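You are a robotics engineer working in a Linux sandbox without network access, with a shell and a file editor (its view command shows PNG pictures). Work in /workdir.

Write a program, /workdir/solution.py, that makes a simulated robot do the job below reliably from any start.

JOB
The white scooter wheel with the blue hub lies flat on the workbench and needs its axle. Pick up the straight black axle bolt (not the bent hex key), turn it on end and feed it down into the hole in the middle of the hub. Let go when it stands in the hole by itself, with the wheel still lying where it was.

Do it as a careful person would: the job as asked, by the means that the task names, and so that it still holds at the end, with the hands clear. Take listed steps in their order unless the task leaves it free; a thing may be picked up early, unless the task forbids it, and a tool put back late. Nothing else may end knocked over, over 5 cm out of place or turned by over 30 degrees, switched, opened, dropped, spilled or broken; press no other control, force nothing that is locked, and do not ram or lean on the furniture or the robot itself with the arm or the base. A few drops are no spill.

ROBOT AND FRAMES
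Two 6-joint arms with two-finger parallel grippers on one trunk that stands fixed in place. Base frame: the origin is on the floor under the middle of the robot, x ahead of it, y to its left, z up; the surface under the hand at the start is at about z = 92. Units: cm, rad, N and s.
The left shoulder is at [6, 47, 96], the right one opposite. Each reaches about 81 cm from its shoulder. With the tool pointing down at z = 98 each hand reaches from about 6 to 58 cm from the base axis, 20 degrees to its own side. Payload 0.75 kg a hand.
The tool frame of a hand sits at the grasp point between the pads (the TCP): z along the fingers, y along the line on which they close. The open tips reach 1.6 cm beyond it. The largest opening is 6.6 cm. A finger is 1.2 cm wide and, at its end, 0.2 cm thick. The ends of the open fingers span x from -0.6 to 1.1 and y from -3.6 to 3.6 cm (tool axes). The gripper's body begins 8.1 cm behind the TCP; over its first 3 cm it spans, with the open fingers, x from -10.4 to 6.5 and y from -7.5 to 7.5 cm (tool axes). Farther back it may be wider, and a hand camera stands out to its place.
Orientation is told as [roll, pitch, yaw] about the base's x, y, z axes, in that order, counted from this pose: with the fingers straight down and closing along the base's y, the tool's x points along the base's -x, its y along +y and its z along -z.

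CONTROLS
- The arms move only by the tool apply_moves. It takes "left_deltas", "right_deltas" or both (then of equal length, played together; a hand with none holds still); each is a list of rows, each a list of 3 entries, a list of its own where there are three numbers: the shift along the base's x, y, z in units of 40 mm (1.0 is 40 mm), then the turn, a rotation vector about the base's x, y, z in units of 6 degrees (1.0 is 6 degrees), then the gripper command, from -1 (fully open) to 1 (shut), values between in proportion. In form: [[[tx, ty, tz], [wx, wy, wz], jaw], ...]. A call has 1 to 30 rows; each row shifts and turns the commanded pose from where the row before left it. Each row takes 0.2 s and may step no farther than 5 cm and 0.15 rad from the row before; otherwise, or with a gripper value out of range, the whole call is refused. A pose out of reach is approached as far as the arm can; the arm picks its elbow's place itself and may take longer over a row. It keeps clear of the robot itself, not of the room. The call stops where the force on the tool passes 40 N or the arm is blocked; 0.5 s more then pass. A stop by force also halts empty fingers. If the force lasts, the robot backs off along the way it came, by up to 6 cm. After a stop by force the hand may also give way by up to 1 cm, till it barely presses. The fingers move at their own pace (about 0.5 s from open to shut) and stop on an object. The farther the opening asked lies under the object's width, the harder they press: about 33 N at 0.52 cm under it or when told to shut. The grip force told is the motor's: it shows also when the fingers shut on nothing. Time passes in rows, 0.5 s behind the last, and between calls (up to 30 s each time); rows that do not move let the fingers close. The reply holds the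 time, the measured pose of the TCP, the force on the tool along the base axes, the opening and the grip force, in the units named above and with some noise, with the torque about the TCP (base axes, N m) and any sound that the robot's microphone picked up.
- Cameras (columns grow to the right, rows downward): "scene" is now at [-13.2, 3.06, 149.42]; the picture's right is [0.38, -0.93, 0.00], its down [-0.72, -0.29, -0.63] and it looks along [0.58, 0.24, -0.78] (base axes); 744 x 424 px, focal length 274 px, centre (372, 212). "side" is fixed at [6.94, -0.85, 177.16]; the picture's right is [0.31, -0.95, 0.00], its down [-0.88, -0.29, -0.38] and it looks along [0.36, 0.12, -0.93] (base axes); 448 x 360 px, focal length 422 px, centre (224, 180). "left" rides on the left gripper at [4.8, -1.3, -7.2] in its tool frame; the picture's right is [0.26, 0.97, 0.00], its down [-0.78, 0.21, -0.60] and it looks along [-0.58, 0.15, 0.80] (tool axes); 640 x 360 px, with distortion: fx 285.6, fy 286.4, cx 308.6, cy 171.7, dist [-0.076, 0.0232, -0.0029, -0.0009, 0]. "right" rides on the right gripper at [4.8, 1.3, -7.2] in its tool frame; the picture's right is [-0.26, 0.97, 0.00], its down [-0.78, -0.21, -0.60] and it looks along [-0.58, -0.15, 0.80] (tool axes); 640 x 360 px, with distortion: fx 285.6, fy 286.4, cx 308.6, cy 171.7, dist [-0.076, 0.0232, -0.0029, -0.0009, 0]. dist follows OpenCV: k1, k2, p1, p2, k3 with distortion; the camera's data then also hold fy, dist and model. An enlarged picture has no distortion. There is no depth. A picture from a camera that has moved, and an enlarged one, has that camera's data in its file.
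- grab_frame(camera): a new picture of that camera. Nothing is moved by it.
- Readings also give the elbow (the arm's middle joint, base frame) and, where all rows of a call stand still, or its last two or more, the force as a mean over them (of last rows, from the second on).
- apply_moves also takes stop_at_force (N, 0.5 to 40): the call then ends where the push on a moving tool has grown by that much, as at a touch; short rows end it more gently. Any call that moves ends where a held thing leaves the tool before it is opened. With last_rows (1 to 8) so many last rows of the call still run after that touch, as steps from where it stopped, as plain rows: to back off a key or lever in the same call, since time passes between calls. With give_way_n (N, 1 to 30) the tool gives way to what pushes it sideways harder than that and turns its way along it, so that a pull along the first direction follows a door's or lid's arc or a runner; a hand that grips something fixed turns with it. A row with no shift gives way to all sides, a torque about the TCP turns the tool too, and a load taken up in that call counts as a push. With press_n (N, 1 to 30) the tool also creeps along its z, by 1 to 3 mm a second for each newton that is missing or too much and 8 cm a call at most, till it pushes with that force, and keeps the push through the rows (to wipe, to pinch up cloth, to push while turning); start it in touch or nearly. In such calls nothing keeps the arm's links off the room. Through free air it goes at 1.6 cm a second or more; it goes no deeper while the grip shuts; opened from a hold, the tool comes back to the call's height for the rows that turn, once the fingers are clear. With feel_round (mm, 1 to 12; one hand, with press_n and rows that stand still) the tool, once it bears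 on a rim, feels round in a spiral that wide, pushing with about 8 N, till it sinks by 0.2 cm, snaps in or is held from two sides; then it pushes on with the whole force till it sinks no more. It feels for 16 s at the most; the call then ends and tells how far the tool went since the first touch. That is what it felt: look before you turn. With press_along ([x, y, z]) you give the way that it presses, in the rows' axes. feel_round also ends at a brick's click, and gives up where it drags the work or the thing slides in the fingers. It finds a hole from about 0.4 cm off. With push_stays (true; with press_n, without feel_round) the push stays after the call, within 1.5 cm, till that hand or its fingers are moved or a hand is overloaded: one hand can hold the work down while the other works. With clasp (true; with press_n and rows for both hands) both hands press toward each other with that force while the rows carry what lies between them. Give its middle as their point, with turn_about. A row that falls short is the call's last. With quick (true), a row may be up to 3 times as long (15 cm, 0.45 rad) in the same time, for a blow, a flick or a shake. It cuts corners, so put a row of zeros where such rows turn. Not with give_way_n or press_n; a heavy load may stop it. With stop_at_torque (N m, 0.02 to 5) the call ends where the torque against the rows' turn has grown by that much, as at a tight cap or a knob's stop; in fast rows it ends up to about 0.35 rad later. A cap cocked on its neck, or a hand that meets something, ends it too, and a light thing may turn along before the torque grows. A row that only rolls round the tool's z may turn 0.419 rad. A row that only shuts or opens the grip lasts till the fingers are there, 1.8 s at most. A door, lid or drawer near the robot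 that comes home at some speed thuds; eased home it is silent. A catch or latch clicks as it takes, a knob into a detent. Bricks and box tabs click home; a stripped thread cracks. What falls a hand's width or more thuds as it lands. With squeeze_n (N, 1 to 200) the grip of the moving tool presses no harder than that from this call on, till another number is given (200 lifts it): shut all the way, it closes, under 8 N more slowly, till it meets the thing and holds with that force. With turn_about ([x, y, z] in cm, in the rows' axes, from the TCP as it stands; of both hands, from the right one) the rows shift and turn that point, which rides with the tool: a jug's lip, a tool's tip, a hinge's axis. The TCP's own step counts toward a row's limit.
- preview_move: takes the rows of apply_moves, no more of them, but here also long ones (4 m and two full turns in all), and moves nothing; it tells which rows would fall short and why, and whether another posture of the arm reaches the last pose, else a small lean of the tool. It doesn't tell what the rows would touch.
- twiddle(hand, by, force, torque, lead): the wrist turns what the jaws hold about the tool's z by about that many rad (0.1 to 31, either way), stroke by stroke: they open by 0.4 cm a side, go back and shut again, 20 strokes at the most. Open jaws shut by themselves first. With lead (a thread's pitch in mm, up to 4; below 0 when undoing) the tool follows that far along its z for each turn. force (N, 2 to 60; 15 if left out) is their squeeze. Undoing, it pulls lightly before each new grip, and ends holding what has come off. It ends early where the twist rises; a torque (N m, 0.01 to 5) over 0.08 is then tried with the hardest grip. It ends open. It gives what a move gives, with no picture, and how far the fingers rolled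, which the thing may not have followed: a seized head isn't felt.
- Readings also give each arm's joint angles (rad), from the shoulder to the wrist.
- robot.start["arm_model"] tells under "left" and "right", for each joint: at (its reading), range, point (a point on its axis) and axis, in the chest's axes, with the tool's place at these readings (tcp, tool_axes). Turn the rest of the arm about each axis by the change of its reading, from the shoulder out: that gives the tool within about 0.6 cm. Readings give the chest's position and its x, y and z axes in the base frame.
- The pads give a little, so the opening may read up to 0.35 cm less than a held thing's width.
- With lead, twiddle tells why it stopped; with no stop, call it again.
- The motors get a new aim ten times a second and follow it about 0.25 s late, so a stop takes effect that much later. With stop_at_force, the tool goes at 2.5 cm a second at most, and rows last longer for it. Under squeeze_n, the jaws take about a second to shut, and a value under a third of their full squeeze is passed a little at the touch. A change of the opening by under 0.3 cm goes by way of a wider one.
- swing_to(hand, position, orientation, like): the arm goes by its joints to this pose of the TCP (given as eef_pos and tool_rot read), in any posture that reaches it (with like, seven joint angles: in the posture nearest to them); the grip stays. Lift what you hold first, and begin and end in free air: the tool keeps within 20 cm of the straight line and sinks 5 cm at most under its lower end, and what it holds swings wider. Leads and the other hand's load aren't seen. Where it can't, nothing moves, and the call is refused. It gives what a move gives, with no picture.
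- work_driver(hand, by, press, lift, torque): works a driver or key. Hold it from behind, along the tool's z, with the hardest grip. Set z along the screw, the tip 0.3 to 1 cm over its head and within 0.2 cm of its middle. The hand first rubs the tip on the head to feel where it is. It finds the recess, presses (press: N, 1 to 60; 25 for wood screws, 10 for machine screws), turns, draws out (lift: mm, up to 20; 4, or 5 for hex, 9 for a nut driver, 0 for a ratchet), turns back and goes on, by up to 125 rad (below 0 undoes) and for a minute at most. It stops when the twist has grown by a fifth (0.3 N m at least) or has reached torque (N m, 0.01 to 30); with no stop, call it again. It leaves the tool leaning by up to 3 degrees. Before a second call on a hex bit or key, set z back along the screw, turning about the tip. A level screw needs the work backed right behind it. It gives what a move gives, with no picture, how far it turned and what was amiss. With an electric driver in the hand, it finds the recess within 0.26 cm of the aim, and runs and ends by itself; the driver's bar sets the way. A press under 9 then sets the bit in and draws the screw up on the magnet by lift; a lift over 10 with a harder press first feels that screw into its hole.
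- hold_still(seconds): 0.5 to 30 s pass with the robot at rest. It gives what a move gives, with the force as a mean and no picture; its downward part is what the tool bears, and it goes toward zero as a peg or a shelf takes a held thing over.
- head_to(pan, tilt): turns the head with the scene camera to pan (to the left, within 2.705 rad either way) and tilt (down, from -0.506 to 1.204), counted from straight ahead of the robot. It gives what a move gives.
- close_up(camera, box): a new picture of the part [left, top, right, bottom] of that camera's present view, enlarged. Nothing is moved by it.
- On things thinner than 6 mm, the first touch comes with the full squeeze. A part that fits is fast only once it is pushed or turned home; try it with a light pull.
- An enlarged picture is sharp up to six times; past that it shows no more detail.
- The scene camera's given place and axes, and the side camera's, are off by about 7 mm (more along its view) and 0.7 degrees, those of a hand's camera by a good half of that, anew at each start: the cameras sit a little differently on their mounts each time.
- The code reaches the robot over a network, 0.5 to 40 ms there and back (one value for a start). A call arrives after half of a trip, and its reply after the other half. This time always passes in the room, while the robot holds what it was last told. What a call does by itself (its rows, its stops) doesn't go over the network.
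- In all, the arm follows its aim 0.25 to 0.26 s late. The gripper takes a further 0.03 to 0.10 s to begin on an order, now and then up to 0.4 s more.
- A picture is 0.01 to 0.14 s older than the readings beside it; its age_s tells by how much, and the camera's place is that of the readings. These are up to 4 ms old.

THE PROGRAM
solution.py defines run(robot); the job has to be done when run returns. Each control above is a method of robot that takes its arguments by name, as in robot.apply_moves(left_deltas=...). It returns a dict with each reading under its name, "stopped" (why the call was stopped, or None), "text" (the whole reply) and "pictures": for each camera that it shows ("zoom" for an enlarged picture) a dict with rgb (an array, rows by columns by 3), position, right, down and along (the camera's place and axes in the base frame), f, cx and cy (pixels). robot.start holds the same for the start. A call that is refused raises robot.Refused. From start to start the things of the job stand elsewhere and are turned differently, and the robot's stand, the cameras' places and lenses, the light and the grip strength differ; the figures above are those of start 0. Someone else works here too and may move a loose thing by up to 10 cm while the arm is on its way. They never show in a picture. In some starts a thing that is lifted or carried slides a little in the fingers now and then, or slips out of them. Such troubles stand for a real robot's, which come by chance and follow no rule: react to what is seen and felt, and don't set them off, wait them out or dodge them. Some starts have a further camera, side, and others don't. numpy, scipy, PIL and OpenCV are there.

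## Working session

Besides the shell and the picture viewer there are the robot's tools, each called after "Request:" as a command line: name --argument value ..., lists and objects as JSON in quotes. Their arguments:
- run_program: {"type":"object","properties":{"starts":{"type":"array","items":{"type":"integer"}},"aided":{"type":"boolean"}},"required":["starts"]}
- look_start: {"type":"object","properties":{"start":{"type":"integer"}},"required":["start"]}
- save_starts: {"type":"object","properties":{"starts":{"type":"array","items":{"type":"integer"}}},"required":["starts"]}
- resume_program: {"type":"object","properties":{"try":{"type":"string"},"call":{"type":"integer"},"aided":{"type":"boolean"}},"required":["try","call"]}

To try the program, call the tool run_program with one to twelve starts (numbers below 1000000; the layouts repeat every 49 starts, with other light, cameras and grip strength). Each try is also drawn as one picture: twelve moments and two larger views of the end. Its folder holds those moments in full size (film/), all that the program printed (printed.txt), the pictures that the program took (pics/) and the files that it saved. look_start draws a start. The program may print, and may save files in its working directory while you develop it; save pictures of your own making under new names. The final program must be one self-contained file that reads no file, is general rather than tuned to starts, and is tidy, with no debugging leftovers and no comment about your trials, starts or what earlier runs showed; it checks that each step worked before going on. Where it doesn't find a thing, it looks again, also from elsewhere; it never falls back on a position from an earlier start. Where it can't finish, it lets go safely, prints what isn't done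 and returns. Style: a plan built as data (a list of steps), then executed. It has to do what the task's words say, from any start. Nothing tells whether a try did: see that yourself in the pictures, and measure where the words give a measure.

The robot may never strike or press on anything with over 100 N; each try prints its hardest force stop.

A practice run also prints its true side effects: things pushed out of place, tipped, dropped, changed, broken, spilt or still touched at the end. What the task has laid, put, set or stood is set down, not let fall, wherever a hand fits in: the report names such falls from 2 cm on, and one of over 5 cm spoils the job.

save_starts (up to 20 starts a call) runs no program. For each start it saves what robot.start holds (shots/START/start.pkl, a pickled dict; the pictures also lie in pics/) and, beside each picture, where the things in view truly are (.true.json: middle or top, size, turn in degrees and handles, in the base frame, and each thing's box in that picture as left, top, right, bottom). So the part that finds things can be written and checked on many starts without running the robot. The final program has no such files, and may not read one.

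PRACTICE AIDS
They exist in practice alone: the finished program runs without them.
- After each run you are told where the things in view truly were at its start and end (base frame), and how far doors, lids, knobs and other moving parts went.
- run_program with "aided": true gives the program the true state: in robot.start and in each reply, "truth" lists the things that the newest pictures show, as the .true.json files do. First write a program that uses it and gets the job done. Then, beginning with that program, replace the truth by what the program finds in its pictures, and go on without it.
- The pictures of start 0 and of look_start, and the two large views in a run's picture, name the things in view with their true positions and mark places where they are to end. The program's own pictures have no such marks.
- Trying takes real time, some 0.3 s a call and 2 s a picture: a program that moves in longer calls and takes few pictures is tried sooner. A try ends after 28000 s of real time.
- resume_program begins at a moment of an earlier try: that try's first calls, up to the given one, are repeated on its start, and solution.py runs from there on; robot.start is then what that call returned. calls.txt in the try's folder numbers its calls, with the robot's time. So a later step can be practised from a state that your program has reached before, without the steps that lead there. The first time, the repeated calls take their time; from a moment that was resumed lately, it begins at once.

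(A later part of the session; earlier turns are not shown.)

Request:
run_program --starts '[196,197,198,199,200,201,202,203,204,205,206,207]'

```text
start 196: the program ran to its end; ended at 155 s after 107 calls; force stops 0; side effects: none; picture: runs/028_start196/film.png
truly, at the start (base frame, cm): black axle bolt middle [34.3, 3.4, 92.6], turned -160.0 degrees; white scooter wheel middle [50.0, 7.0, 93.2], turned -90.0 degrees; 5 mm hex key middle [57.0, -3.0, 92.2], turned -80.0 degrees; sanding block middle [60.0, -18.0, 93.5], turned -5.0 degrees; red wheel bearing middle [56.5, 30.3, 92.3], turned -90.0 degrees; sponge middle [56.0, -32.0, 93.6]; red wheel bearing middle [56.5, 33.9, 92.3], turned -90.0 degrees; red wheel bearing middle [56.5, 37.5, 92.3], turned -90.0 degrees
truly, at the end (base frame, cm): black axle bolt middle [49.9, 7.1, 95.4], turned 88.0 degrees; white scooter wheel middle [50.0, 7.0, 93.2], turned -90.0 degrees; parts scale tare button middle [55.4, 45.5, 93.9], slid to -0.0 (shut 0.0, open 0.2); sponge middle [56.0, -32.0, 93.6]; red wheel bearing middle [56.5, 37.5, 92.3], turned -90.0 degrees; red wheel bearing middle [56.5, 33.9, 92.3], turned -90.0 degrees; red wheel bearing middle [56.5, 30.3, 92.3], turned -90.0 degrees; ultrasonic bath power button middle [53.7, 65.5, 94.6], slid to -0.0 (shut 0.0, open 0.2); heat gun switch middle [62.6, -55.2, 97.2], slid to -0.0 (shut 0.0, open 1.4)
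truly, parts that move: parts scale tare button slides from 0 (shut) to 2 (open) mm: -0 at the start, -0 to -0 on the way, -0 at the end; ultrasonic bath power button slides from 0 (shut) to 2 (open) mm: -0 at the start, -0 to -0 on the way, -0 at the end; heat gun switch slides from 0 (shut) to 14 (open) mm: -0 at the start, -0 to -0 on the way, -0 at the end; roller drum turns from 0 (shut) to 360 (open) degrees: -0.2 at the start, -0.2 to -0.2 on the way, -0.2 at the end
Setback: the bolt is not where it was.
Done: the bolt stands in the hub by itself.

start 197: the program ran to its end; ended at 120 s after 93 calls; force stops 0; side effects: none; picture: runs/028_start197/film.png
truly, at the start (base frame, cm): black axle bolt middle [39.0, 13.2, 92.6], turned -180.0 degrees; white scooter wheel middle [50.0, 17.0, 93.2], turned -90.0 degrees; red wheel bearing middle [56.5, 40.3, 92.3], turned -90.0 degrees; red wheel bearing middle [56.5, 43.9, 92.3], turned -90.0 degrees; red wheel bearing middle [56.5, 47.5, 92.3], turned -90.0 degrees; heat gun switch middle [62.6, -45.2, 97.2], slid to -0.0 (shut 0.0, open 1.4); 5 mm hex key middle [57.0, 7.0, 92.2], turned -80.0 degrees; sponge middle [56.0, -22.0, 93.6]; heat gun middle [63.8, -38.5, 95.1], turned -90.0 degrees; heat gun cord middle [64.6, -62.2, 93.0]
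truly, at the end (base frame, cm): black axle bolt middle [49.8, 17.1, 95.4], turned 73.0 degrees; white scooter wheel middle [50.0, 17.0, 93.2], turned -90.0 degrees; red wheel bearing middle [56.5, 40.3, 92.3], turned -90.0 degrees; red wheel bearing middle [56.5, 43.9, 92.3], turned -90.0 degrees; red wheel bearing middle [56.5, 47.5, 92.3], turned -90.0 degrees; parts scale tare button middle [55.4, 55.5, 93.9], slid to -0.0 (shut 0.0, open 0.2); sponge middle [56.0, -22.0, 93.6]; heat gun switch middle [62.6, -45.2, 97.2], slid to -0.0 (shut 0.0, open 1.4)
truly, parts that move: heat gun switch slides from 0 (shut) to 14 (open) mm: -0 at the start, -0 to -0 on the way, -0 at the end; parts scale tare button slides from 0 (shut) to 2 (open) mm: -0 at the start, -0 to -0 on the way, -0 at the end; roller drum turns from 0 (shut) to 360 (open) degrees: -0.2 at the start, -0.2 to -0.2 on the way, -0.2 at the end
Done: the bolt stands in the hub by itself.

start 198: the program ran to its end; ended at 132 s after 103 calls; force stops 0; side effects: none; picture: runs/028_start198/film.png
truly, at the start (base frame, cm): black axle bolt middle [44.5, -1.9, 92.6], turned -52.0 degrees; white scooter wheel middle [55.0, 2.0, 93.2], turned -90.0 degrees; 5 mm hex key middle [62.0, -8.0, 92.2], turned -80.0 degrees; red wheel bearing middle [61.5, 25.3, 92.3], turned -90.0 degrees; red wheel bearing middle [61.5, 28.9, 92.3], turned -90.0 degrees
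truly, at the end (base frame, cm): black axle bolt middle [54.9, 2.0, 95.4], turned 125.0 degrees; white scooter wheel middle [55.0, 2.0, 93.2], turned -90.0 degrees; parts scale tare button middle [60.4, 40.5, 93.9], slid to -0.0 (shut 0.0, open 0.2); sponge middle [61.0, -37.0, 93.6]; red wheel bearing middle [61.5, 32.5, 92.3], turned -90.0 degrees; ultrasonic bath power button middle [58.7, 60.5, 94.6], slid to -0.0 (shut 0.0, open 0.2); red wheel bearing middle [61.5, 28.9, 92.3], turned -90.0 degrees
truly, parts that move: ultrasonic bath power button slides from 0 (shut) to 2 (open) mm: -0 at the start, -0 to -0 on the way, -0 at the end; parts scale tare button slides from 0 (shut) to 2 (open) mm: -0 at the start, -0 to -0 on the way, -0 at the end; roller drum turns from 0 (shut) to 360 (open) degrees: -0.2 at the start, -0.2 to -0.2 on the way, -0.2 at the end
Done: the bolt stands in the hub by itself.

start 199: the program ran to its end; ended at 150 s after 110 calls; force stops 0; side effects: none; picture: runs/028_start199/film.png
truly, at the start (base frame, cm): black axle bolt middle [49.8, -3.8, 92.6], turned 52.0 degrees; white scooter wheel middle [55.0, 22.0, 93.2], turned -90.0 degrees; 5 mm hex key middle [62.0, 12.0, 92.2], turned -80.0 degrees; sponge middle [61.0, -17.0, 93.6]; sanding block middle [65.0, -3.0, 93.5], turned -5.0 degrees
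truly, at the end (base frame, cm): black axle bolt middle [54.9, 22.1, 95.4], turned 81.0 degrees; white scooter wheel middle [55.0, 22.0, 93.2], turned -90.0 degrees; red wheel bearing middle [61.5, 45.3, 92.3], turned -90.0 degrees; red wheel bearing middle [61.5, 48.9, 92.3], turned -90.0 degrees; red wheel bearing middle [61.5, 52.5, 92.3], turned -90.0 degrees
truly, parts that move: heat gun switch slides from 0 (shut) to 14 (open) mm: -0 at the start, -0 to -0 on the way, -0 at the end; roller drum turns from 0 (shut) to 360 (open) degrees: -0.2 at the start, -0.2 to -0.2 on the way, -0.2 at the end
Setback: the bolt is not where it was.
Done: the bolt stands in the hub by itself.

start 200: the program ran to its end; ended at 256 s after 184 calls; force stops 0; side effects: none; picture: runs/028_start200/film.png
truly, at the start (base frame, cm): black axle bolt middle [51.8, -10.5, 92.6], turned -41.0 degrees; white scooter wheel middle [55.0, 2.0, 93.2], turned -90.0 degrees; 5 mm hex key middle [62.0, -8.0, 92.2], turned -80.0 degrees; red wheel bearing middle [61.5, 25.3, 92.3], turned -90.0 degrees; red wheel bearing middle [61.5, 28.9, 92.3], turned -90.0 degrees; sanding block middle [65.0, -23.0, 93.5], turned -5.0 degrees
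truly, at the end (base frame, cm): black axle bolt middle [55.2, 2.0, 95.4], turned -30.0 degrees; white scooter wheel middle [55.0, 2.0, 93.2], turned -90.0 degrees; parts scale tare button middle [60.4, 40.5, 93.9], slid to -0.0 (shut 0.0, open 0.2); sponge middle [61.0, -37.0, 93.6]; red wheel bearing middle [61.5, 32.5, 92.3], turned -90.0 degrees; red wheel bearing middle [61.5, 28.9, 92.3], turned -90.0 degrees
truly, parts that move: parts scale tare button slides from 0 (shut) to 2 (open) mm: -0 at the start, -0 to -0 on the way, -0 at the end; roller drum turns from 0 (shut) to 360 (open) degrees: -0.2 at the start, -0.2 to -0.2 on the way, -0.2 at the end
Setback: the right arm's move ended early: stopped in row 4 (right hand): the held thing left the tool; the commanded pose is now the measured one.
Setback: the bolt is not between the fingers.
Setback: the right arm's move ended early: stopped in row 7 (right hand): the held thing left the tool; the commanded pose is now the measured one.
Done: the bolt stands in the hub by itself.

start 201: the program ran to its end; ended at 134 s after 105 calls; force stops 0; side effects: none; picture: runs/028_start201/film.png
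truly, at the start (base frame, cm): black axle bolt middle [42.6, -4.4, 92.6], turned 33.0 degrees; white scooter wheel middle [50.0, 12.0, 93.2], turned -90.0 degrees; 5 mm hex key middle [57.0, 2.0, 92.2], turned -80.0 degrees; sanding block middle [60.0, -13.0, 93.5], turned -5.0 degrees; sponge middle [56.0, -27.0, 93.6]; red wheel bearing middle [56.5, 35.3, 92.3], turned -90.0 degrees
truly, at the end (base frame, cm): black axle bolt middle [50.0, 12.3, 95.4], turned 121.0 degrees; white scooter wheel middle [50.0, 12.0, 93.2], turned -90.0 degrees; parts scale tare button middle [55.4, 50.5, 93.9], slid to -0.0 (shut 0.0, open 0.2); red wheel bearing middle [56.5, 38.9, 92.3], turned -90.0 degrees; red wheel bearing middle [56.5, 42.5, 92.3], turned -90.0 degrees; red wheel bearing middle [56.5, 35.3, 92.3], turned -90.0 degrees; sponge middle [56.0, -27.0, 93.6]; heat gun switch middle [62.6, -50.2, 97.2], slid to -0.0 (shut 0.0, open 1.4)
truly, parts that move: parts scale tare button slides from 0 (shut) to 2 (open) mm: -0 at the start, -0 to -0 on the way, -0 at the end; heat gun switch slides from 0 (shut) to 14 (open) mm: -0 at the start, -0 to -0 on the way, -0 at the end; roller drum turns from 0 (shut) to 360 (open) degrees: -0.2 at the start, -0.2 to -0.2 on the way, -0.2 at the end
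Done: the bolt stands in the hub by itself.

start 202: the program ran to its end; ended at 96 s after 71 calls; force stops 0; side effects: none; picture: runs/028_start202/film.png
truly, at the start (base frame, cm): black axle bolt middle [40.6, -26.1, 92.6], turned -59.0 degrees; white scooter wheel middle [50.0, -3.0, 93.2], turned -90.0 degrees; ultrasonic bath power button middle [53.7, 55.5, 94.6], slid to -0.0 (shut 0.0, open 0.2); ultrasonic bath timer knob middle [53.1, 61.6, 95.2], turned to 0.0 degrees (shut 0.0, open 270.0); parts scale tare button middle [55.4, 35.5, 93.9], slid to -0.0 (shut 0.0, open 0.2); bath lid middle [62.7, 65.0, 111.6], turned -90.0 degrees; parts scale middle [64.0, 41.0, 92.9], turned -90.0 degrees; ultrasonic bath middle [62.7, 65.0, 101.0], turned -90.0 degrees; red wheel bearing middle [56.5, 27.5, 92.3], turned -90.0 degrees; red wheel bearing middle [56.5, 23.9, 92.3], turned -90.0 degrees; 5 mm hex key middle [57.0, -13.0, 92.2], turned -80.0 degrees; red wheel bearing middle [56.5, 20.3, 92.3], turned -90.0 degrees; sanding block middle [60.0, -28.0, 93.5], turned -5.0 degrees; sponge middle [56.0, -42.0, 93.6]
truly, at the end (base frame, cm): black axle bolt middle [50.1, -3.2, 95.4], turned -66.0 degrees; white scooter wheel middle [50.0, -3.0, 93.2], turned -90.0 degrees; sponge middle [56.0, -42.0, 93.6]; red wheel bearing middle [56.5, 27.5, 92.3], turned -90.0 degrees; red wheel bearing middle [56.5, 23.9, 92.3], turned -90.0 degrees; sanding block middle [60.0, -28.0, 93.5], turned -5.0 degrees; red wheel bearing middle [56.5, 20.3, 92.3], turned -90.0 degrees; bath lid middle [62.7, 65.0, 111.6], turned -90.0 degrees; parts scale middle [64.0, 41.0, 92.9], turned -90.0 degrees
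truly, parts that move: ultrasonic bath power button slides from 0 (shut) to 2 (open) mm: -0 at the start, -0 to -0 on the way, -0 at the end; ultrasonic bath timer knob turns from 0 (shut) to 270 (open) degrees: 0 at the start, 0 to 0 on the way, 0 at the end; parts scale tare button slides from 0 (shut) to 2 (open) mm: -0 at the start, -0 to -0 on the way, -0 at the end; roller drum turns from 0 (shut) to 360 (open) degrees: -0.2 at the start, -0.2 to -0.2 on the way, -0.2 at the end
Setback: the bolt is not where it was.
Done: the bolt stands in the hub by itself.

start 203: the program ran to its end; ended at 128 s after 87 calls; force stops 0; side effects: none; picture: runs/028_start203/film.png
truly, at the start (base frame, cm): black axle bolt middle [40.4, 2.4, 92.6], turned -19.0 degrees; white scooter wheel middle [55.0, 12.0, 93.2], turned -90.0 degrees; 5 mm hex key middle [62.0, 2.0, 92.2], turned -80.0 degrees; red wheel bearing middle [61.5, 35.3, 92.3], turned -90.0 degrees; sanding block middle [65.0, -13.0, 93.5], turned -5.0 degrees; red wheel bearing middle [61.5, 38.9, 92.3], turned -90.0 degrees; sponge middle [61.0, -27.0, 93.6]; red wheel bearing middle [61.5, 42.5, 92.3], turned -90.0 degrees
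truly, at the end (base frame, cm): black axle bolt middle [55.1, 12.1, 95.4], turned 48.0 degrees; white scooter wheel middle [55.0, 12.0, 93.2], turned -90.0 degrees; parts scale tare button middle [60.4, 50.5, 93.9], slid to -0.0 (shut 0.0, open 0.2); red wheel bearing middle [61.5, 38.9, 92.3], turned -90.0 degrees; red wheel bearing middle [61.5, 42.5, 92.3], turned -90.0 degrees; red wheel bearing middle [61.5, 35.3, 92.3], turned -90.0 degrees; sponge middle [61.0, -27.0, 93.6]
truly, parts that move: parts scale tare button slides from 0 (shut) to 2 (open) mm: -0 at the start, -0 to -0 on the way, -0 at the end; roller drum turns from 0 (shut) to 360 (open) degrees: -0.2 at the start, -0.2 to -0.2 on the way, -0.2 at the end
Setback: the bolt is not between the fingers.
Done: the bolt stands in the hub by itself.

start 204: the program ran to its end; ended at 146 s after 116 calls; force stops 0; side effects: none; picture: runs/028_start204/film.png
truly, at the start (base frame, cm): black axle bolt middle [31.8, 1.3, 92.6], turned 166.0 degrees; white scooter wheel middle [50.0, 12.0, 93.2], turned -90.0 degrees; heat gun switch middle [62.6, -50.2, 97.2], slid to -0.0 (shut 0.0, open 1.4); sponge middle [56.0, -27.0, 93.6]; 5 mm hex key middle [57.0, 2.0, 92.2], turned -80.0 degrees; heat gun middle [63.8, -43.5, 95.1], turned -90.0 degrees; red wheel bearing middle [56.5, 35.3, 92.3], turned -90.0 degrees
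truly, at the end (base frame, cm): black axle bolt middle [50.0, 11.9, 95.4], turned 49.0 degrees; white scooter wheel middle [50.0, 12.0, 93.2], turned -90.0 degrees; parts scale tare button middle [55.4, 50.5, 93.9], slid to -0.0 (shut 0.0, open 0.2); red wheel bearing middle [56.5, 38.9, 92.3], turned -90.0 degrees; red wheel bearing middle [56.5, 42.5, 92.3], turned -90.0 degrees; red wheel bearing middle [56.5, 35.3, 92.3], turned -90.0 degrees; sponge middle [56.0, -27.0, 93.6]; heat gun switch middle [62.6, -50.2, 97.2], slid to -0.0 (shut 0.0, open 1.4)
truly, parts that move: heat gun switch slides from 0 (shut) to 14 (open) mm: -0 at the start, -0 to -0 on the way, -0 at the end; parts scale tare button slides from 0 (shut) to 2 (open) mm: -0 at the start, -0 to -0 on the way, -0 at the end; roller drum turns from 0 (shut) to 360 (open) degrees: -0.2 at the start, -0.2 to -0.2 on the way, -0.2 at the end
Setback: the bolt is not where it was.
Done: the bolt stands in the hub by itself.

start 205: the program ran to its end; ended at 150 s after 106 calls; force stops 0; side effects: none; picture: runs/028_start205/film.png
truly, at the start (base frame, cm): black axle bolt middle [52.1, -11.7, 92.6], turned -72.0 degrees; white scooter wheel middle [55.0, 12.0, 93.2], turned -90.0 degrees; 5 mm hex key middle [62.0, 2.0, 92.2], turned -80.0 degrees
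truly, at the end (base frame, cm): black axle bolt middle [55.0, 12.1, 95.4], turned 135.0 degrees; white scooter wheel middle [55.0, 12.0, 93.2], turned -90.0 degrees; parts scale tare button middle [60.4, 50.5, 93.9], slid to -0.0 (shut 0.0, open 0.2); red wheel bearing middle [61.5, 38.9, 92.3], turned -90.0 degrees; red wheel bearing middle [61.5, 42.5, 92.3], turned -90.0 degrees; red wheel bearing middle [61.5, 35.3, 92.3], turned -90.0 degrees; sponge middle [61.0, -27.0, 93.6]
truly, parts that move: parts scale tare button slides from 0 (shut) to 2 (open) mm: -0 at the start, -0 to -0 on the way, -0 at the end; heat gun switch slides from 0 (shut) to 14 (open) mm: -0 at the start, -0 to -0 on the way, -0 at the end; cleaner spray trigger turns from 0 (shut) to 20 (open) degrees: -0 at the start, -0 to -0 on the way, -0 at the end; roller drum turns from 0 (shut) to 360 (open) degrees: -0.2 at the start, -0.2 to -0.2 on the way, -0.2 at the end
Setback: the bolt is not where it was.
Done: the bolt stands in the hub by itself.

start 206: the program ran to its end; ended at 158 s after 117 calls; force stops 0; side effects: none; picture: runs/028_start206/film.png
truly, at the start (base frame, cm): black axle bolt middle [47.7, -9.4, 92.6], turned -88.0 degrees; white scooter wheel middle [50.0, 7.0, 93.2], turned -90.0 degrees; 5 mm hex key middle [57.0, -3.0, 92.2], turned -80.0 degrees; sanding block middle [60.0, -18.0, 93.5], turned -5.0 degrees; sponge middle [56.0, -32.0, 93.6]; red wheel bearing middle [56.5, 30.3, 92.3], turned -90.0 degrees; red wheel bearing middle [56.5, 33.9, 92.3], turned -90.0 degrees; red wheel bearing middle [56.5, 37.5, 92.3], turned -90.0 degrees
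truly, at the end (base frame, cm): black axle bolt middle [49.8, 7.1, 95.4], turned 73.0 degrees; white scooter wheel middle [50.0, 7.0, 93.2], turned -90.0 degrees; parts scale tare button middle [55.4, 45.5, 93.9], slid to -0.0 (shut 0.0, open 0.2); sponge middle [56.0, -32.0, 93.6]; red wheel bearing middle [56.5, 37.5, 92.3], turned -90.0 degrees; red wheel bearing middle [56.5, 33.9, 92.3], turned -90.0 degrees; red wheel bearing middle [56.5, 30.3, 92.3], turned -90.0 degrees; ultrasonic bath power button middle [53.7, 65.5, 94.6], slid to -0.0 (shut 0.0, open 0.2); heat gun switch middle [62.6, -55.2, 97.2], slid to -0.0 (shut 0.0, open 1.4)
truly, parts that move: parts scale tare button slides from 0 (shut) to 2 (open) mm: -0 at the start, -0 to -0 on the way, -0 at the end; heat gun switch slides from 0 (shut) to 14 (open) mm: -0 at the start, -0 to -0 on the way, -0 at the end; roller drum turns from 0 (shut) to 360 (open) degrees: -0.2 at the start, -0.2 to -0.2 on the way, -0.2 at the end; ultrasonic bath power button slides from 0 (shut) to 2 (open) mm: -0 at the start, -0 to -0 on the way, -0 at the end
Setback: the bolt is not where it was.
Done: the bolt stands in the hub by itself.

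start 207: the program ran to its end; ended at 80 s after 63 calls; force stops 0; side effects: none; picture: runs/028_start207/film.png
truly, at the start (base frame, cm): black axle bolt middle [46.2, -29.8, 92.6], turned 61.0 degrees; white scooter wheel middle [50.0, -3.0, 93.2], turned -90.0 degrees; sponge middle [56.0, -42.0, 93.6]; ultrasonic bath power button middle [53.7, 55.5, 94.6], slid to -0.0 (shut 0.0, open 0.2); sanding block middle [60.0, -28.0, 93.5], turned -5.0 degrees; ultrasonic bath timer knob middle [53.1, 61.6, 95.2], turned to 0.0 degrees (shut 0.0, open 270.0); parts scale tare button middle [55.4, 35.5, 93.9], slid to -0.0 (shut 0.0, open 0.2); 5 mm hex key middle [57.0, -13.0, 92.2], turned -80.0 degrees; bath lid middle [62.7, 65.0, 111.6], turned -90.0 degrees; red wheel bearing middle [56.5, 27.5, 92.3], turned -90.0 degrees; ultrasonic bath middle [62.7, 65.0, 101.0], turned -90.0 degrees; parts scale middle [64.0, 41.0, 92.9], turned -90.0 degrees; red wheel bearing middle [56.5, 23.9, 92.3], turned -90.0 degrees; red wheel bearing middle [56.5, 20.3, 92.3], turned -90.0 degrees
truly, at the end (base frame, cm): black axle bolt middle [49.8, -3.0, 95.4], turned -97.0 degrees; white scooter wheel middle [50.0, -3.0, 93.2], turned -90.0 degrees; parts scale tare button middle [55.4, 35.5, 93.9], slid to -0.0 (shut 0.0, open 0.2); sponge middle [56.0, -42.0, 93.6]; red wheel bearing middle [56.5, 27.5, 92.3], turned -90.0 degrees; red wheel bearing middle [56.5, 23.9, 92.3], turned -90.0 degrees; sanding block middle [60.0, -28.0, 93.5], turned -5.0 degrees; red wheel bearing middle [56.5, 20.3, 92.3], turned -90.0 degrees; bath lid middle [62.7, 65.0, 111.6], turned -90.0 degrees; parts scale middle [64.0, 41.0, 92.9], turned -90.0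 degrees
truly, parts that move: ultrasonic bath power button slides from 0 (shut) to 2 (open) mm: -0 at the start, -0 to -0 on the way, -0 at the end; ultrasonic bath timer knob turns from 0 (shut) to 270 (open) degrees: 0 at the start, 0 to 0 on the way, 0 at the end; parts scale tare button slides from 0 (shut) to 2 (open) mm: -0 at the start, -0 to -0 on the way, -0 at the end; roller drum turns from 0 (shut) to 360 (open) degrees: -0.2 at the start, -0.2 to -0.2 on the way, -0.2 at the end
Done: the bolt stands in the hub by itself.
```

View /workdir/runs/028_start200/film.png

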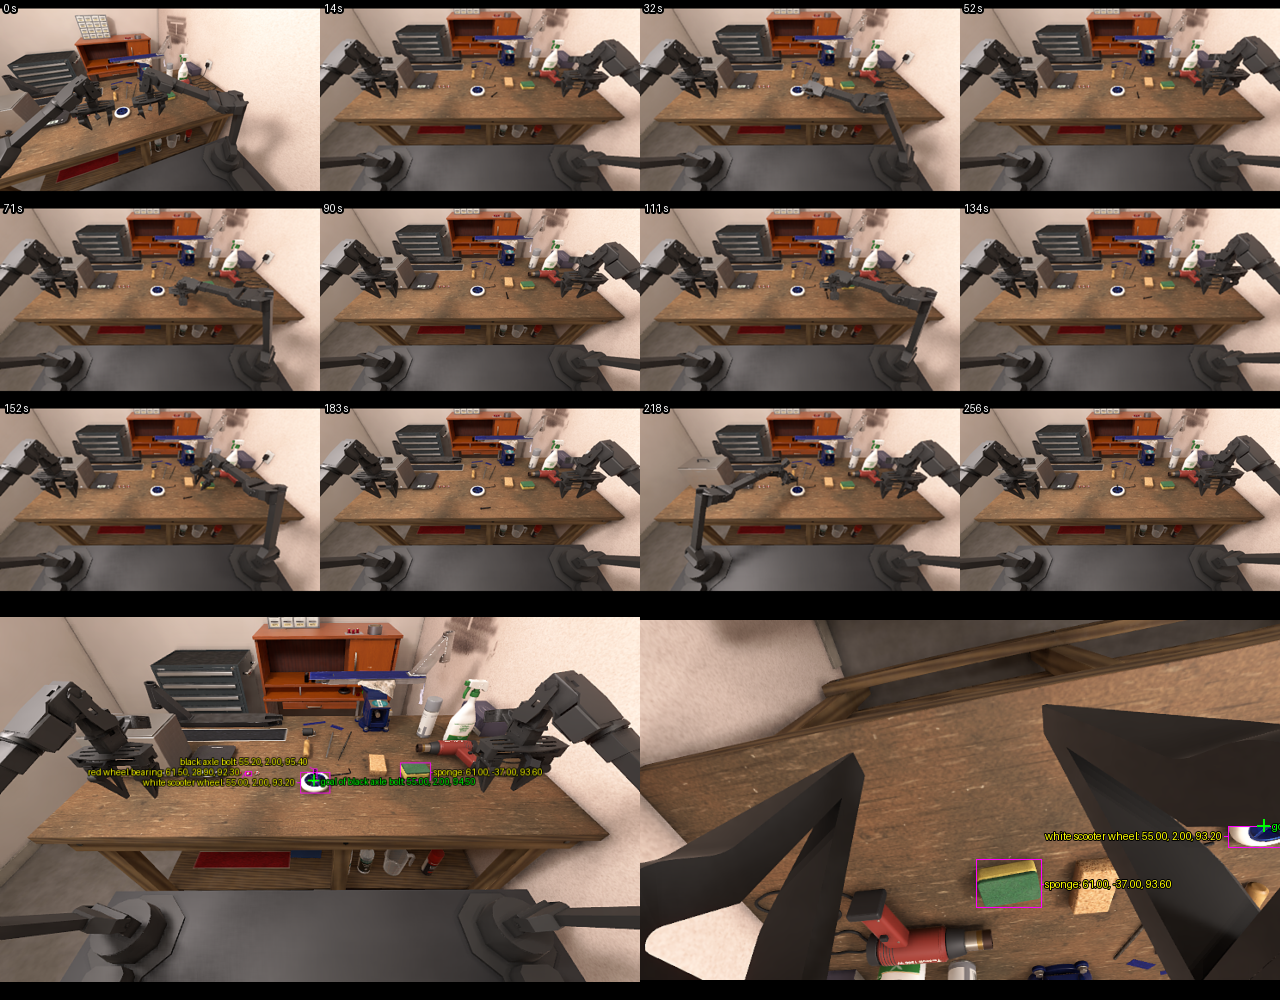

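Request:
run_program --starts '[208,209,210,211,212,213,214,215,216,217,218,219]'

```text
start 208: the program ran to its end; ended at 87 s after 72 calls; force stops 0; side effects: none; picture: runs/029_start208/film.png
truly, at the start (base frame, cm): black axle bolt middle [31.8, -9.7, 92.6], turned 177.0 degrees; white scooter wheel middle [50.0, 7.0, 93.2], turned -90.0 degrees; 5 mm hex key middle [57.0, -3.0, 92.2], turned -80.0 degrees; sanding block middle [60.0, -18.0, 93.5], turned -5.0 degrees; sponge middle [56.0, -32.0, 93.6]; red wheel bearing middle [56.5, 30.3, 92.3], turned -90.0 degrees; red wheel bearing middle [56.5, 33.9, 92.3], turned -90.0 degrees
truly, at the end (base frame, cm): black axle bolt middle [50.0, 7.1, 95.4], turned -114.0 degrees; white scooter wheel middle [50.0, 7.0, 93.2], turned -90.0 degrees; sponge middle [56.0, -32.0, 93.6]; red wheel bearing middle [56.5, 33.9, 92.3], turned -90.0 degrees; red wheel bearing middle [56.5, 30.3, 92.3], turned -90.0 degrees; heat gun switch middle [62.6, -55.2, 97.2], slid to -0.0 (shut 0.0, open 1.4)
truly, parts that move: parts scale tare button slides from 0 (shut) to 2 (open) mm: -0 at the start, -0 to -0 on the way, -0 at the end; heat gun switch slides from 0 (shut) to 14 (open) mm: -0 at the start, -0 to -0 on the way, -0 at the end; roller drum turns from 0 (shut) to 360 (open) degrees: -0.2 at the start, -0.2 to -0.2 on the way, -0.2 at the end
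Done: the bolt stands in the hub by itself.

start 209: the program ran to its end; ended at 117 s after 86 calls; force stops 0; side effects: none; picture: runs/029_start209/film.png
truly, at the start (base frame, cm): black axle bolt middle [39.6, -0.1, 92.6], turned -140.0 degrees; white scooter wheel middle [50.0, 17.0, 93.2], turned -90.0 degrees; 5 mm hex key middle [57.0, 7.0, 92.2], turned -80.0 degrees; sanding block middle [60.0, -8.0, 93.5], turned -5.0 degrees; sponge middle [56.0, -22.0, 93.6]; red wheel bearing middle [56.5, 40.3, 92.3], turned -90.0 degrees; red wheel bearing middle [56.5, 43.9, 92.3], turned -90.0 degrees; red wheel bearing middle [56.5, 47.5, 92.3], turned -90.0 degrees
truly, at the end (base frame, cm): black axle bolt middle [49.7, 16.9, 95.4], turned -98.0 degrees; white scooter wheel middle [50.0, 17.0, 93.2], turned -90.0 degrees; red wheel bearing middle [56.5, 40.3, 92.3], turned -90.0 degrees; red wheel bearing middle [56.5, 43.9, 92.3], turned -90.0 degrees; red wheel bearing middle [56.5, 47.5, 92.3], turned -90.0 degrees; parts scale tare button middle [55.4, 55.5, 93.9], slid to -0.0 (shut 0.0, open 0.2); heat gun switch middle [62.6, -45.2, 97.2], slid to -0.0 (shut 0.0, open 1.4); sponge middle [56.0, -22.0, 93.6]
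truly, parts that move: parts scale tare button slides from 0 (shut) to 2 (open) mm: -0 at the start, -0 to -0 on the way, -0 at the end; heat gun switch slides from 0 (shut) to 14 (open) mm: -0 at the start, -0 to -0 on the way, -0 at the end; roller drum turns from 0 (shut) to 360 (open) degrees: -0.2 at the start, -0.2 to -0.2 on the way, -0.2 at the end
Setback: the bolt is not between the fingers.
Done: the bolt stands in the hub by itself.

start 210: the program ran to its end; ended at 165 s after 123 calls; force stops 0; side effects: none; picture: runs/029_start210/film.png
truly, at the start (base frame, cm): black axle bolt middle [48.3, -28.0, 92.6], turned -139.0 degrees; white scooter wheel middle [50.0, -3.0, 93.2], turned -90.0 degrees; ultrasonic bath power button middle [53.7, 55.5, 94.6], slid to -0.0 (shut 0.0, open 0.2); sanding block middle [60.0, -28.0, 93.5], turned -5.0 degrees; ultrasonic bath timer knob middle [53.1, 61.6, 95.2], turned to 0.0 degrees (shut 0.0, open 270.0); 5 mm hex key middle [57.0, -13.0, 92.2], turned -80.0 degrees; sponge middle [56.0, -42.0, 93.6]; parts scale tare button middle [55.4, 35.5, 93.9], slid to -0.0 (shut 0.0, open 0.2); bath lid middle [62.7, 65.0, 111.6], turned -90.0 degrees; red wheel bearing middle [56.5, 27.5, 92.3], turned -90.0 degrees; ultrasonic bath middle [62.7, 65.0, 101.0], turned -90.0 degrees; parts scale middle [64.0, 41.0, 92.9], turned -90.0 degrees; red wheel bearing middle [56.5, 23.9, 92.3], turned -90.0 degrees; red wheel bearing middle [56.5, 20.3, 92.3], turned -90.0 degrees
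truly, at the end (base frame, cm): black axle bolt middle [49.8, -3.0, 95.4], turned -124.0 degrees; white scooter wheel middle [50.0, -3.0, 93.2], turned -90.0 degrees; parts scale tare button middle [55.4, 35.5, 93.9], slid to -0.0 (shut 0.0, open 0.2); sponge middle [56.0, -42.0, 93.6]; red wheel bearing middle [56.5, 27.5, 92.3], turned -90.0 degrees; red wheel bearing middle [56.5, 23.9, 92.3], turned -90.0 degrees; sanding block middle [60.0, -28.0, 93.5], turned -5.0 degrees; red wheel bearing middle [56.5, 20.3, 92.3], turned -90.0 degrees
truly, parts that move: ultrasonic bath power button slides from 0 (shut) to 2 (open) mm: -0 at the start, -0 to -0 on the way, -0 at the end; ultrasonic bath timer knob turns from 0 (shut) to 270 (open) degrees: 0 at the start, 0 to 0 on the way, 0 at the end; parts scale tare button slides from 0 (shut) to 2 (open) mm: -0 at the start, -0 to -0 on the way, -0 at the end; heat gun switch slides from 0 (shut) to 14 (open) mm: -0 at the start, -0 to -0 on the way, -0 at the end; roller drum turns from 0 (shut) to 360 (open) degrees: -0.2 at the start, -0.2 to -0.2 on the way, -0.2 at the end
Setback: the bolt is not between the fingers.
Done: the bolt stands in the hub by itself.

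start 211: the program ran to its end; ended at 130 s after 96 calls; force stops 0; side effects: none; picture: runs/029_start211/film.png
truly, at the start (base frame, cm): black axle bolt middle [47.6, -19.6, 92.6], turned 167.0 degrees; white scooter wheel middle [50.0, -3.0, 93.2], turned -90.0 degrees; 5 mm hex key middle [57.0, -13.0, 92.2], turned -80.0 degrees; red wheel bearing middle [56.5, 20.3, 92.3], turned -90.0 degrees; sanding block middle [60.0, -28.0, 93.5], turned -5.0 degrees; red wheel bearing middle [56.5, 23.9, 92.3], turned -90.0 degrees; sponge middle [56.0, -42.0, 93.6]; red wheel bearing middle [56.5, 27.5, 92.3], turned -90.0 degrees; parts scale tare button middle [55.4, 35.5, 93.9], slid to -0.0 (shut 0.0, open 0.2)
truly, at the end (base frame, cm): black axle bolt middle [50.0, -3.0, 95.4], turned -122.0 degrees; white scooter wheel middle [50.0, -3.0, 93.2], turned -90.0 degrees; parts scale tare button middle [55.4, 35.5, 93.9], slid to -0.0 (shut 0.0, open 0.2); sponge middle [56.0, -42.0, 93.6]; ultrasonic bath timer knob middle [53.1, 61.6, 95.2], turned to 0.0 degrees (shut 0.0, open 270.0); red wheel bearing middle [56.5, 27.5, 92.3], turned -90.0 degrees; red wheel bearing middle [56.5, 23.9, 92.3], turned -90.0 degrees; sanding block middle [60.0, -28.0, 93.5], turned -5.0 degrees; red wheel bearing middle [56.5, 20.3, 92.3], turned -90.0 degrees; bath lid middle [62.7, 65.0, 111.6], turned -90.0 degrees; parts scale middle [64.0, 41.0, 92.9], turned -90.0 degrees
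truly, parts that move: parts scale tare button slides from 0 (shut) to 2 (open) mm: -0 at the start, -0 to -0 on the way, -0 at the end; ultrasonic bath timer knob turns from 0 (shut) to 270 (open) degrees: 0 at the start, 0 to 0 on the way, 0 at the end; roller drum turns from 0 (shut) to 360 (open) degrees: -0.2 at the start, -0.2 to -0.2 on the way, -0.2 at the end
Done: the bolt stands in the hub by itself.

start 212: the program ran to its end; ended at 105 s after 78 calls; force stops 0; side effects: none; picture: runs/029_start212/film.png
truly, at the start (base frame, cm): black axle bolt middle [39.4, 8.1, 92.6], turned -149.0 degrees; white scooter wheel middle [50.0, 7.0, 93.2], turned -90.0 degrees; red wheel bearing middle [56.5, 30.3, 92.3], turned -90.0 degrees; red wheel bearing middle [56.5, 33.9, 92.3], turned -90.0 degrees; sponge middle [56.0, -32.0, 93.6]; red wheel bearing middle [56.5, 37.5, 92.3], turned -90.0 degrees; heat gun switch middle [62.6, -55.2, 97.2], slid to -0.0 (shut 0.0, open 1.4); 5 mm hex key middle [57.0, -3.0, 92.2], turned -80.0 degrees; parts scale tare button middle [55.4, 45.5, 93.9], slid to -0.0 (shut 0.0, open 0.2); heat gun middle [63.8, -48.5, 95.1], turned -90.0 degrees
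truly, at the end (base frame, cm): black axle bolt middle [49.8, 7.2, 95.4], turned 70.0 degrees; white scooter wheel middle [50.0, 7.0, 93.2], turned -90.0 degrees; parts scale tare button middle [55.4, 45.5, 93.9], slid to -0.0 (shut 0.0, open 0.2); sponge middle [56.0, -32.0, 93.6]; red wheel bearing middle [56.5, 37.5, 92.3], turned -90.0 degrees; red wheel bearing middle [56.5, 33.9, 92.3], turned -90.0 degrees; red wheel bearing middle [56.5, 30.3, 92.3], turned -90.0 degrees; ultrasonic bath power button middle [53.7, 65.5, 94.6], slid to -0.0 (shut 0.0, open 0.2); heat gun switch middle [62.6, -55.2, 97.2], slid to -0.0 (shut 0.0, open 1.4)
truly, parts that move: heat gun switch slides from 0 (shut) to 14 (open) mm: -0 at the start, -0 to -0 on the way, -0 at the end; parts scale tare button slides from 0 (shut) to 2 (open) mm: -0 at the start, -0 to -0 on the way, -0 at the end; roller drum turns from 0 (shut) to 360 (open) degrees: -0.2 at the start, -0.2 to -0.2 on the way, -0.2 at the end; ultrasonic bath power button slides from 0 (shut) to 2 (open) mm: -0 at the start, -0 to -0 on the way, -0 at the end
Setback: the bolt is not where it was.
Done: the bolt stands in the hub by itself.

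start 213: the program ran to its end; ended at 140 s after 108 calls; force stops 0; side effects: none; picture: runs/029_start213/film.png
truly, at the start (base frame, cm): black axle bolt middle [44.1, -5.8, 92.6], turned 30.0 degrees; white scooter wheel middle [50.0, 17.0, 93.2], turned -90.0 degrees; 5 mm hex key middle [57.0, 7.0, 92.2], turned -80.0 degrees; sponge middle [56.0, -22.0, 93.6]; sanding block middle [60.0, -8.0, 93.5], turned -5.0 degrees; red wheel bearing middle [56.5, 40.3, 92.3], turned -90.0 degrees; red wheel bearing middle [56.5, 43.9, 92.3], turned -90.0 degrees; red wheel bearing middle [56.5, 47.5, 92.3], turned -90.0 degrees
truly, at the end (base frame, cm): black axle bolt middle [50.0, 17.1, 95.4], turned 110.0 degrees; white scooter wheel middle [50.0, 17.0, 93.2], turned -90.0 degrees; red wheel bearing middle [56.5, 40.3, 92.3], turned -90.0 degrees; red wheel bearing middle [56.5, 43.9, 92.3], turned -90.0 degrees; red wheel bearing middle [56.5, 47.5, 92.3], turned -90.0 degrees; parts scale tare button middle [55.4, 55.5, 93.9], slid to -0.0 (shut 0.0, open 0.2); heat gun switch middle [62.6, -45.2, 97.2], slid to -0.0 (shut 0.0, open 1.4); sponge middle [56.0, -22.0, 93.6]
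truly, parts that move: parts scale tare button slides from 0 (shut) to 2 (open) mm: -0 at the start, -0 to -0 on the way, -0 at the end; heat gun switch slides from 0 (shut) to 14 (open) mm: -0 at the start, -0 to -0 on the way, -0 at the end; roller drum turns from 0 (shut) to 360 (open) degrees: -0.2 at the start, -0.2 to -0.2 on the way, -0.2 at the end
Done: the bolt stands in the hub by itself.

start 214: the program ran to its end; ended at 135 s after 100 calls; force stops 0; side effects: none; picture: runs/029_start214/film.png
truly, at the start (base frame, cm): black axle bolt middle [42.7, -2.2, 92.6], turned -177.0 degrees; white scooter wheel middle [55.0, 12.0, 93.2], turned -90.0 degrees; 5 mm hex key middle [62.0, 2.0, 92.2], turned -80.0 degrees; sanding block middle [65.0, -13.0, 93.5], turned -5.0 degrees; sponge middle [61.0, -27.0, 93.6]
truly, at the end (base frame, cm): black axle bolt middle [54.9, 12.0, 95.4], turned 163.0 degrees; white scooter wheel middle [55.0, 12.0, 93.2], turned -90.0 degrees; parts scale tare button middle [60.4, 50.5, 93.9], slid to -0.0 (shut 0.0, open 0.2); red wheel bearing middle [61.5, 38.9, 92.3], turned -90.0 degrees; red wheel bearing middle [61.5, 42.5, 92.3], turned -90.0 degrees; red wheel bearing middle [61.5, 35.3, 92.3], turned -90.0 degrees; sponge middle [61.0, -27.0, 93.6]
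truly, parts that move: parts scale tare button slides from 0 (shut) to 2 (open) mm: -0 at the start, -0 to -0 on the way, -0 at the end; roller drum turns from 0 (shut) to 360 (open) degrees: -0.2 at the start, -0.2 to -0.2 on the way, -0.2 at the end
Done: the bolt stands in the hub by itself.

start 215: the program ran to its end; ended at 83 s after 67 calls; force stops 0; side effects: none; picture: runs/029_start215/film.png
truly, at the start (base frame, cm): black axle bolt middle [47.4, -23.3, 92.6], turned -75.0 degrees; white scooter wheel middle [55.0, 2.0, 93.2], turned -90.0 degrees; 5 mm hex key middle [62.0, -8.0, 92.2], turned -80.0 degrees; sanding block middle [65.0, -23.0, 93.5], turned -5.0 degrees; sponge middle [61.0, -37.0, 93.6]; red wheel bearing middle [61.5, 25.3, 92.3], turned -90.0 degrees; red wheel bearing middle [61.5, 28.9, 92.3], turned -90.0 degrees
truly, at the end (base frame, cm): black axle bolt middle [55.2, 1.9, 95.4], turned -112.0 degrees; white scooter wheel middle [55.0, 2.0, 93.2], turned -90.0 degrees; sponge middle [61.0, -37.0, 93.6]
truly, parts that move: parts scale tare button slides from 0 (shut) to 2 (open) mm: -0 at the start, -0 to -0 on the way, -0 at the end; roller drum turns from 0 (shut) to 360 (open) degrees: -0.2 at the start, -0.2 to -0.2 on the way, -0.2 at the end
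Done: the bolt stands in the hub by itself.

start 216: the program ran to its end; ended at 155 s after 115 calls; force stops 0; side effects: none; picture: runs/029_start216/film.png
truly, at the start (base frame, cm): black axle bolt middle [40.4, -1.8, 92.6], turned 111.0 degrees; white scooter wheel middle [50.0, 7.0, 93.2], turned -90.0 degrees; 5 mm hex key middle [57.0, -3.0, 92.2], turned -80.0 degrees; sanding block middle [60.0, -18.0, 93.5], turned -5.0 degrees; sponge middle [56.0, -32.0, 93.6]; red wheel bearing middle [56.5, 30.3, 92.3], turned -90.0 degrees; red wheel bearing middle [56.5, 33.9, 92.3], turned -90.0 degrees
truly, at the end (base frame, cm): black axle bolt middle [49.9, 7.2, 95.4], turned 77.0 degrees; white scooter wheel middle [50.0, 7.0, 93.2], turned -90.0 degrees; parts scale tare button middle [55.4, 45.5, 93.9], slid to -0.0 (shut 0.0, open 0.2); sponge middle [56.0, -32.0, 93.6]; red wheel bearing middle [56.5, 37.5, 92.3], turned -90.0 degrees; red wheel bearing middle [56.5, 33.9, 92.3], turned -90.0 degrees; red wheel bearing middle [56.5, 30.3, 92.3], turned -90.0 degrees; heat gun switch middle [62.6, -55.2, 97.2], slid to -0.0 (shut 0.0, open 1.4); ultrasonic bath power button middle [53.7, 65.5, 94.6], slid to -0.0 (shut 0.0, open 0.2)
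truly, parts that move: ultrasonic bath power button slides from 0 (shut) to 2 (open) mm: -0 at the start, -0 to -0 on the way, -0 at the end; parts scale tare button slides from 0 (shut) to 2 (open) mm: -0 at the start, -0 to -0 on the way, -0 at the end; heat gun switch slides from 0 (shut) to 14 (open) mm: -0 at the start, -0 to -0 on the way, -0 at the end; roller drum turns from 0 (shut) to 360 (open) degrees: -0.2 at the start, -0.2 to -0.2 on the way, -0.2 at the end
Setback: the bolt is not where it was.
Done: the bolt stands in the hub by itself.

start 217: the program ran to its end; ended at 83 s after 61 calls; force stops 0; side effects: none; picture: runs/029_start217/film.png
truly, at the start (base frame, cm): black axle bolt middle [51.4, -10.7, 92.6], turned 79.0 degrees; white scooter wheel middle [50.0, 7.0, 93.2], turned -90.0 degrees; 5 mm hex key middle [57.0, -3.0, 92.2], turned -80.0 degrees; heat gun switch middle [62.6, -55.2, 97.2], slid to -0.0 (shut 0.0, open 1.4); red wheel bearing middle [56.5, 30.3, 92.3], turned -90.0 degrees; red wheel bearing middle [56.5, 33.9, 92.3], turned -90.0 degrees; heat gun cord middle [64.6, -72.2, 93.0]
truly, at the end (base frame, cm): black axle bolt middle [50.2, 6.8, 95.4], turned -106.0 degrees; white scooter wheel middle [50.0, 7.0, 93.2], turned -90.0 degrees; red wheel bearing middle [56.5, 37.5, 92.3], turned -90.0 degrees; red wheel bearing middle [56.5, 33.9, 92.3], turned -90.0 degrees; sponge middle [56.0, -32.0, 93.6]; red wheel bearing middle [56.5, 30.3, 92.3], turned -90.0 degrees
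truly, parts that move: heat gun switch slides from 0 (shut) to 14 (open) mm: -0 at the start, -0 to -0 on the way, -0 at the end; parts scale tare button slides from 0 (shut) to 2 (open) mm: -0 at the start, -0 to -0 on the way, -0 at the end; roller drum turns from 0 (shut) to 360 (open) degrees: -0.2 at the start, -0.2 to -0.2 on the way, -0.2 at the end
Done: the bolt stands in the hub by itself.

start 218: the program ran to its end; ended at 137 s after 104 calls; force stops 0; side effects: none; picture: runs/029_start218/film.png
truly, at the start (base frame, cm): black axle bolt middle [36.8, -7.0, 92.6], turned -53.0 degrees; white scooter wheel middle [50.0, 7.0, 93.2], turned -90.0 degrees; 5 mm hex key middle [57.0, -3.0, 92.2], turned -80.0 degrees; sanding block middle [60.0, -18.0, 93.5], turned -5.0 degrees; sponge middle [56.0, -32.0, 93.6]; red wheel bearing middle [56.5, 30.3, 92.3], turned -90.0 degrees; red wheel bearing middle [56.5, 33.9, 92.3], turned -90.0 degrees
truly, at the end (base frame, cm): black axle bolt middle [50.1, 7.0, 95.4], turned 68.0 degrees; white scooter wheel middle [50.0, 7.0, 93.2], turned -90.0 degrees; parts scale tare button middle [55.4, 45.5, 93.9], slid to -0.0 (shut 0.0, open 0.2); sponge middle [56.0, -32.0, 93.6]; red wheel bearing middle [56.5, 37.5, 92.3], turned -90.0 degrees; red wheel bearing middle [56.5, 33.9, 92.3], turned -90.0 degrees; red wheel bearing middle [56.5, 30.3, 92.3], turned -90.0 degrees; ultrasonic bath power button middle [53.7, 65.5, 94.6], slid to -0.0 (shut 0.0, open 0.2); heat gun switch middle [62.6, -55.2, 97.2], slid to -0.0 (shut 0.0, open 1.4)
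truly, parts that move: parts scale tare button slides from 0 (shut) to 2 (open) mm: -0 at the start, -0 to -0 on the way, -0 at the end; heat gun switch slides from 0 (shut) to 14 (open) mm: -0 at the start, -0 to -0 on the way, -0 at the end; roller drum turns from 0 (shut) to 360 (open) degrees: -0.2 at the start, -0.2 to -0.2 on the way, -0.2 at the end; ultrasonic bath power button slides from 0 (shut) to 2 (open) mm: -0 at the start, -0 to -0 on the way, -0 at the end
Done: the bolt stands in the hub by itself.

start 219: the program ran to its end; ended at 176 s after 114 calls; force stops 0; side effects: none; picture: runs/029_start219/film.png
truly, at the start (base frame, cm): black axle bolt middle [35.5, 2.3, 92.6], turned -148.0 degrees; white scooter wheel middle [50.0, 22.0, 93.2], turned -90.0 degrees; heat gun switch middle [62.6, -40.2, 97.2], slid to -0.0 (shut 0.0, open 1.4); red wheel bearing middle [56.5, 45.3, 92.3], turned -90.0 degrees; 5 mm hex key middle [57.0, 12.0, 92.2], turned -80.0 degrees; red wheel bearing middle [56.5, 48.9, 92.3], turned -90.0 degrees; heat gun cord middle [64.6, -57.2, 93.0]; heat gun middle [63.8, -33.5, 95.1], turned -90.0 degrees; red wheel bearing middle [56.5, 52.5, 92.3], turned -90.0 degrees
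truly, at the end (base frame, cm): black axle bolt middle [50.0, 22.2, 95.4], turned 145.0 degrees; white scooter wheel middle [50.0, 22.0, 93.2], turned -90.0 degrees; red wheel bearing middle [56.5, 45.3, 92.3], turned -90.0 degrees; red wheel bearing middle [56.5, 48.9, 92.3], turned -90.0 degrees; red wheel bearing middle [56.5, 52.5, 92.3], turned -90.0 degrees; heat gun switch middle [62.6, -40.2, 97.2], slid to -0.0 (shut 0.0, open 1.4); parts scale tare button middle [55.4, 60.5, 93.9], slid to -0.0 (shut 0.0, open 0.2)
truly, parts that move: heat gun switch slides from 0 (shut) to 14 (open) mm: -0 at the start, -0 to -0 on the way, -0 at the end; parts scale tare button slides from 0 (shut) to 2 (open) mm: -0 at the start, -0 to -0 on the way, -0 at the end; roller drum turns from 0 (shut) to 360 (open) degrees: -0.2 at the start, -0.2 to -0.2 on the way, -0.2 at the end
Setback: the bolt is not where it was.
Done: the bolt stands in the hub by itself.
```

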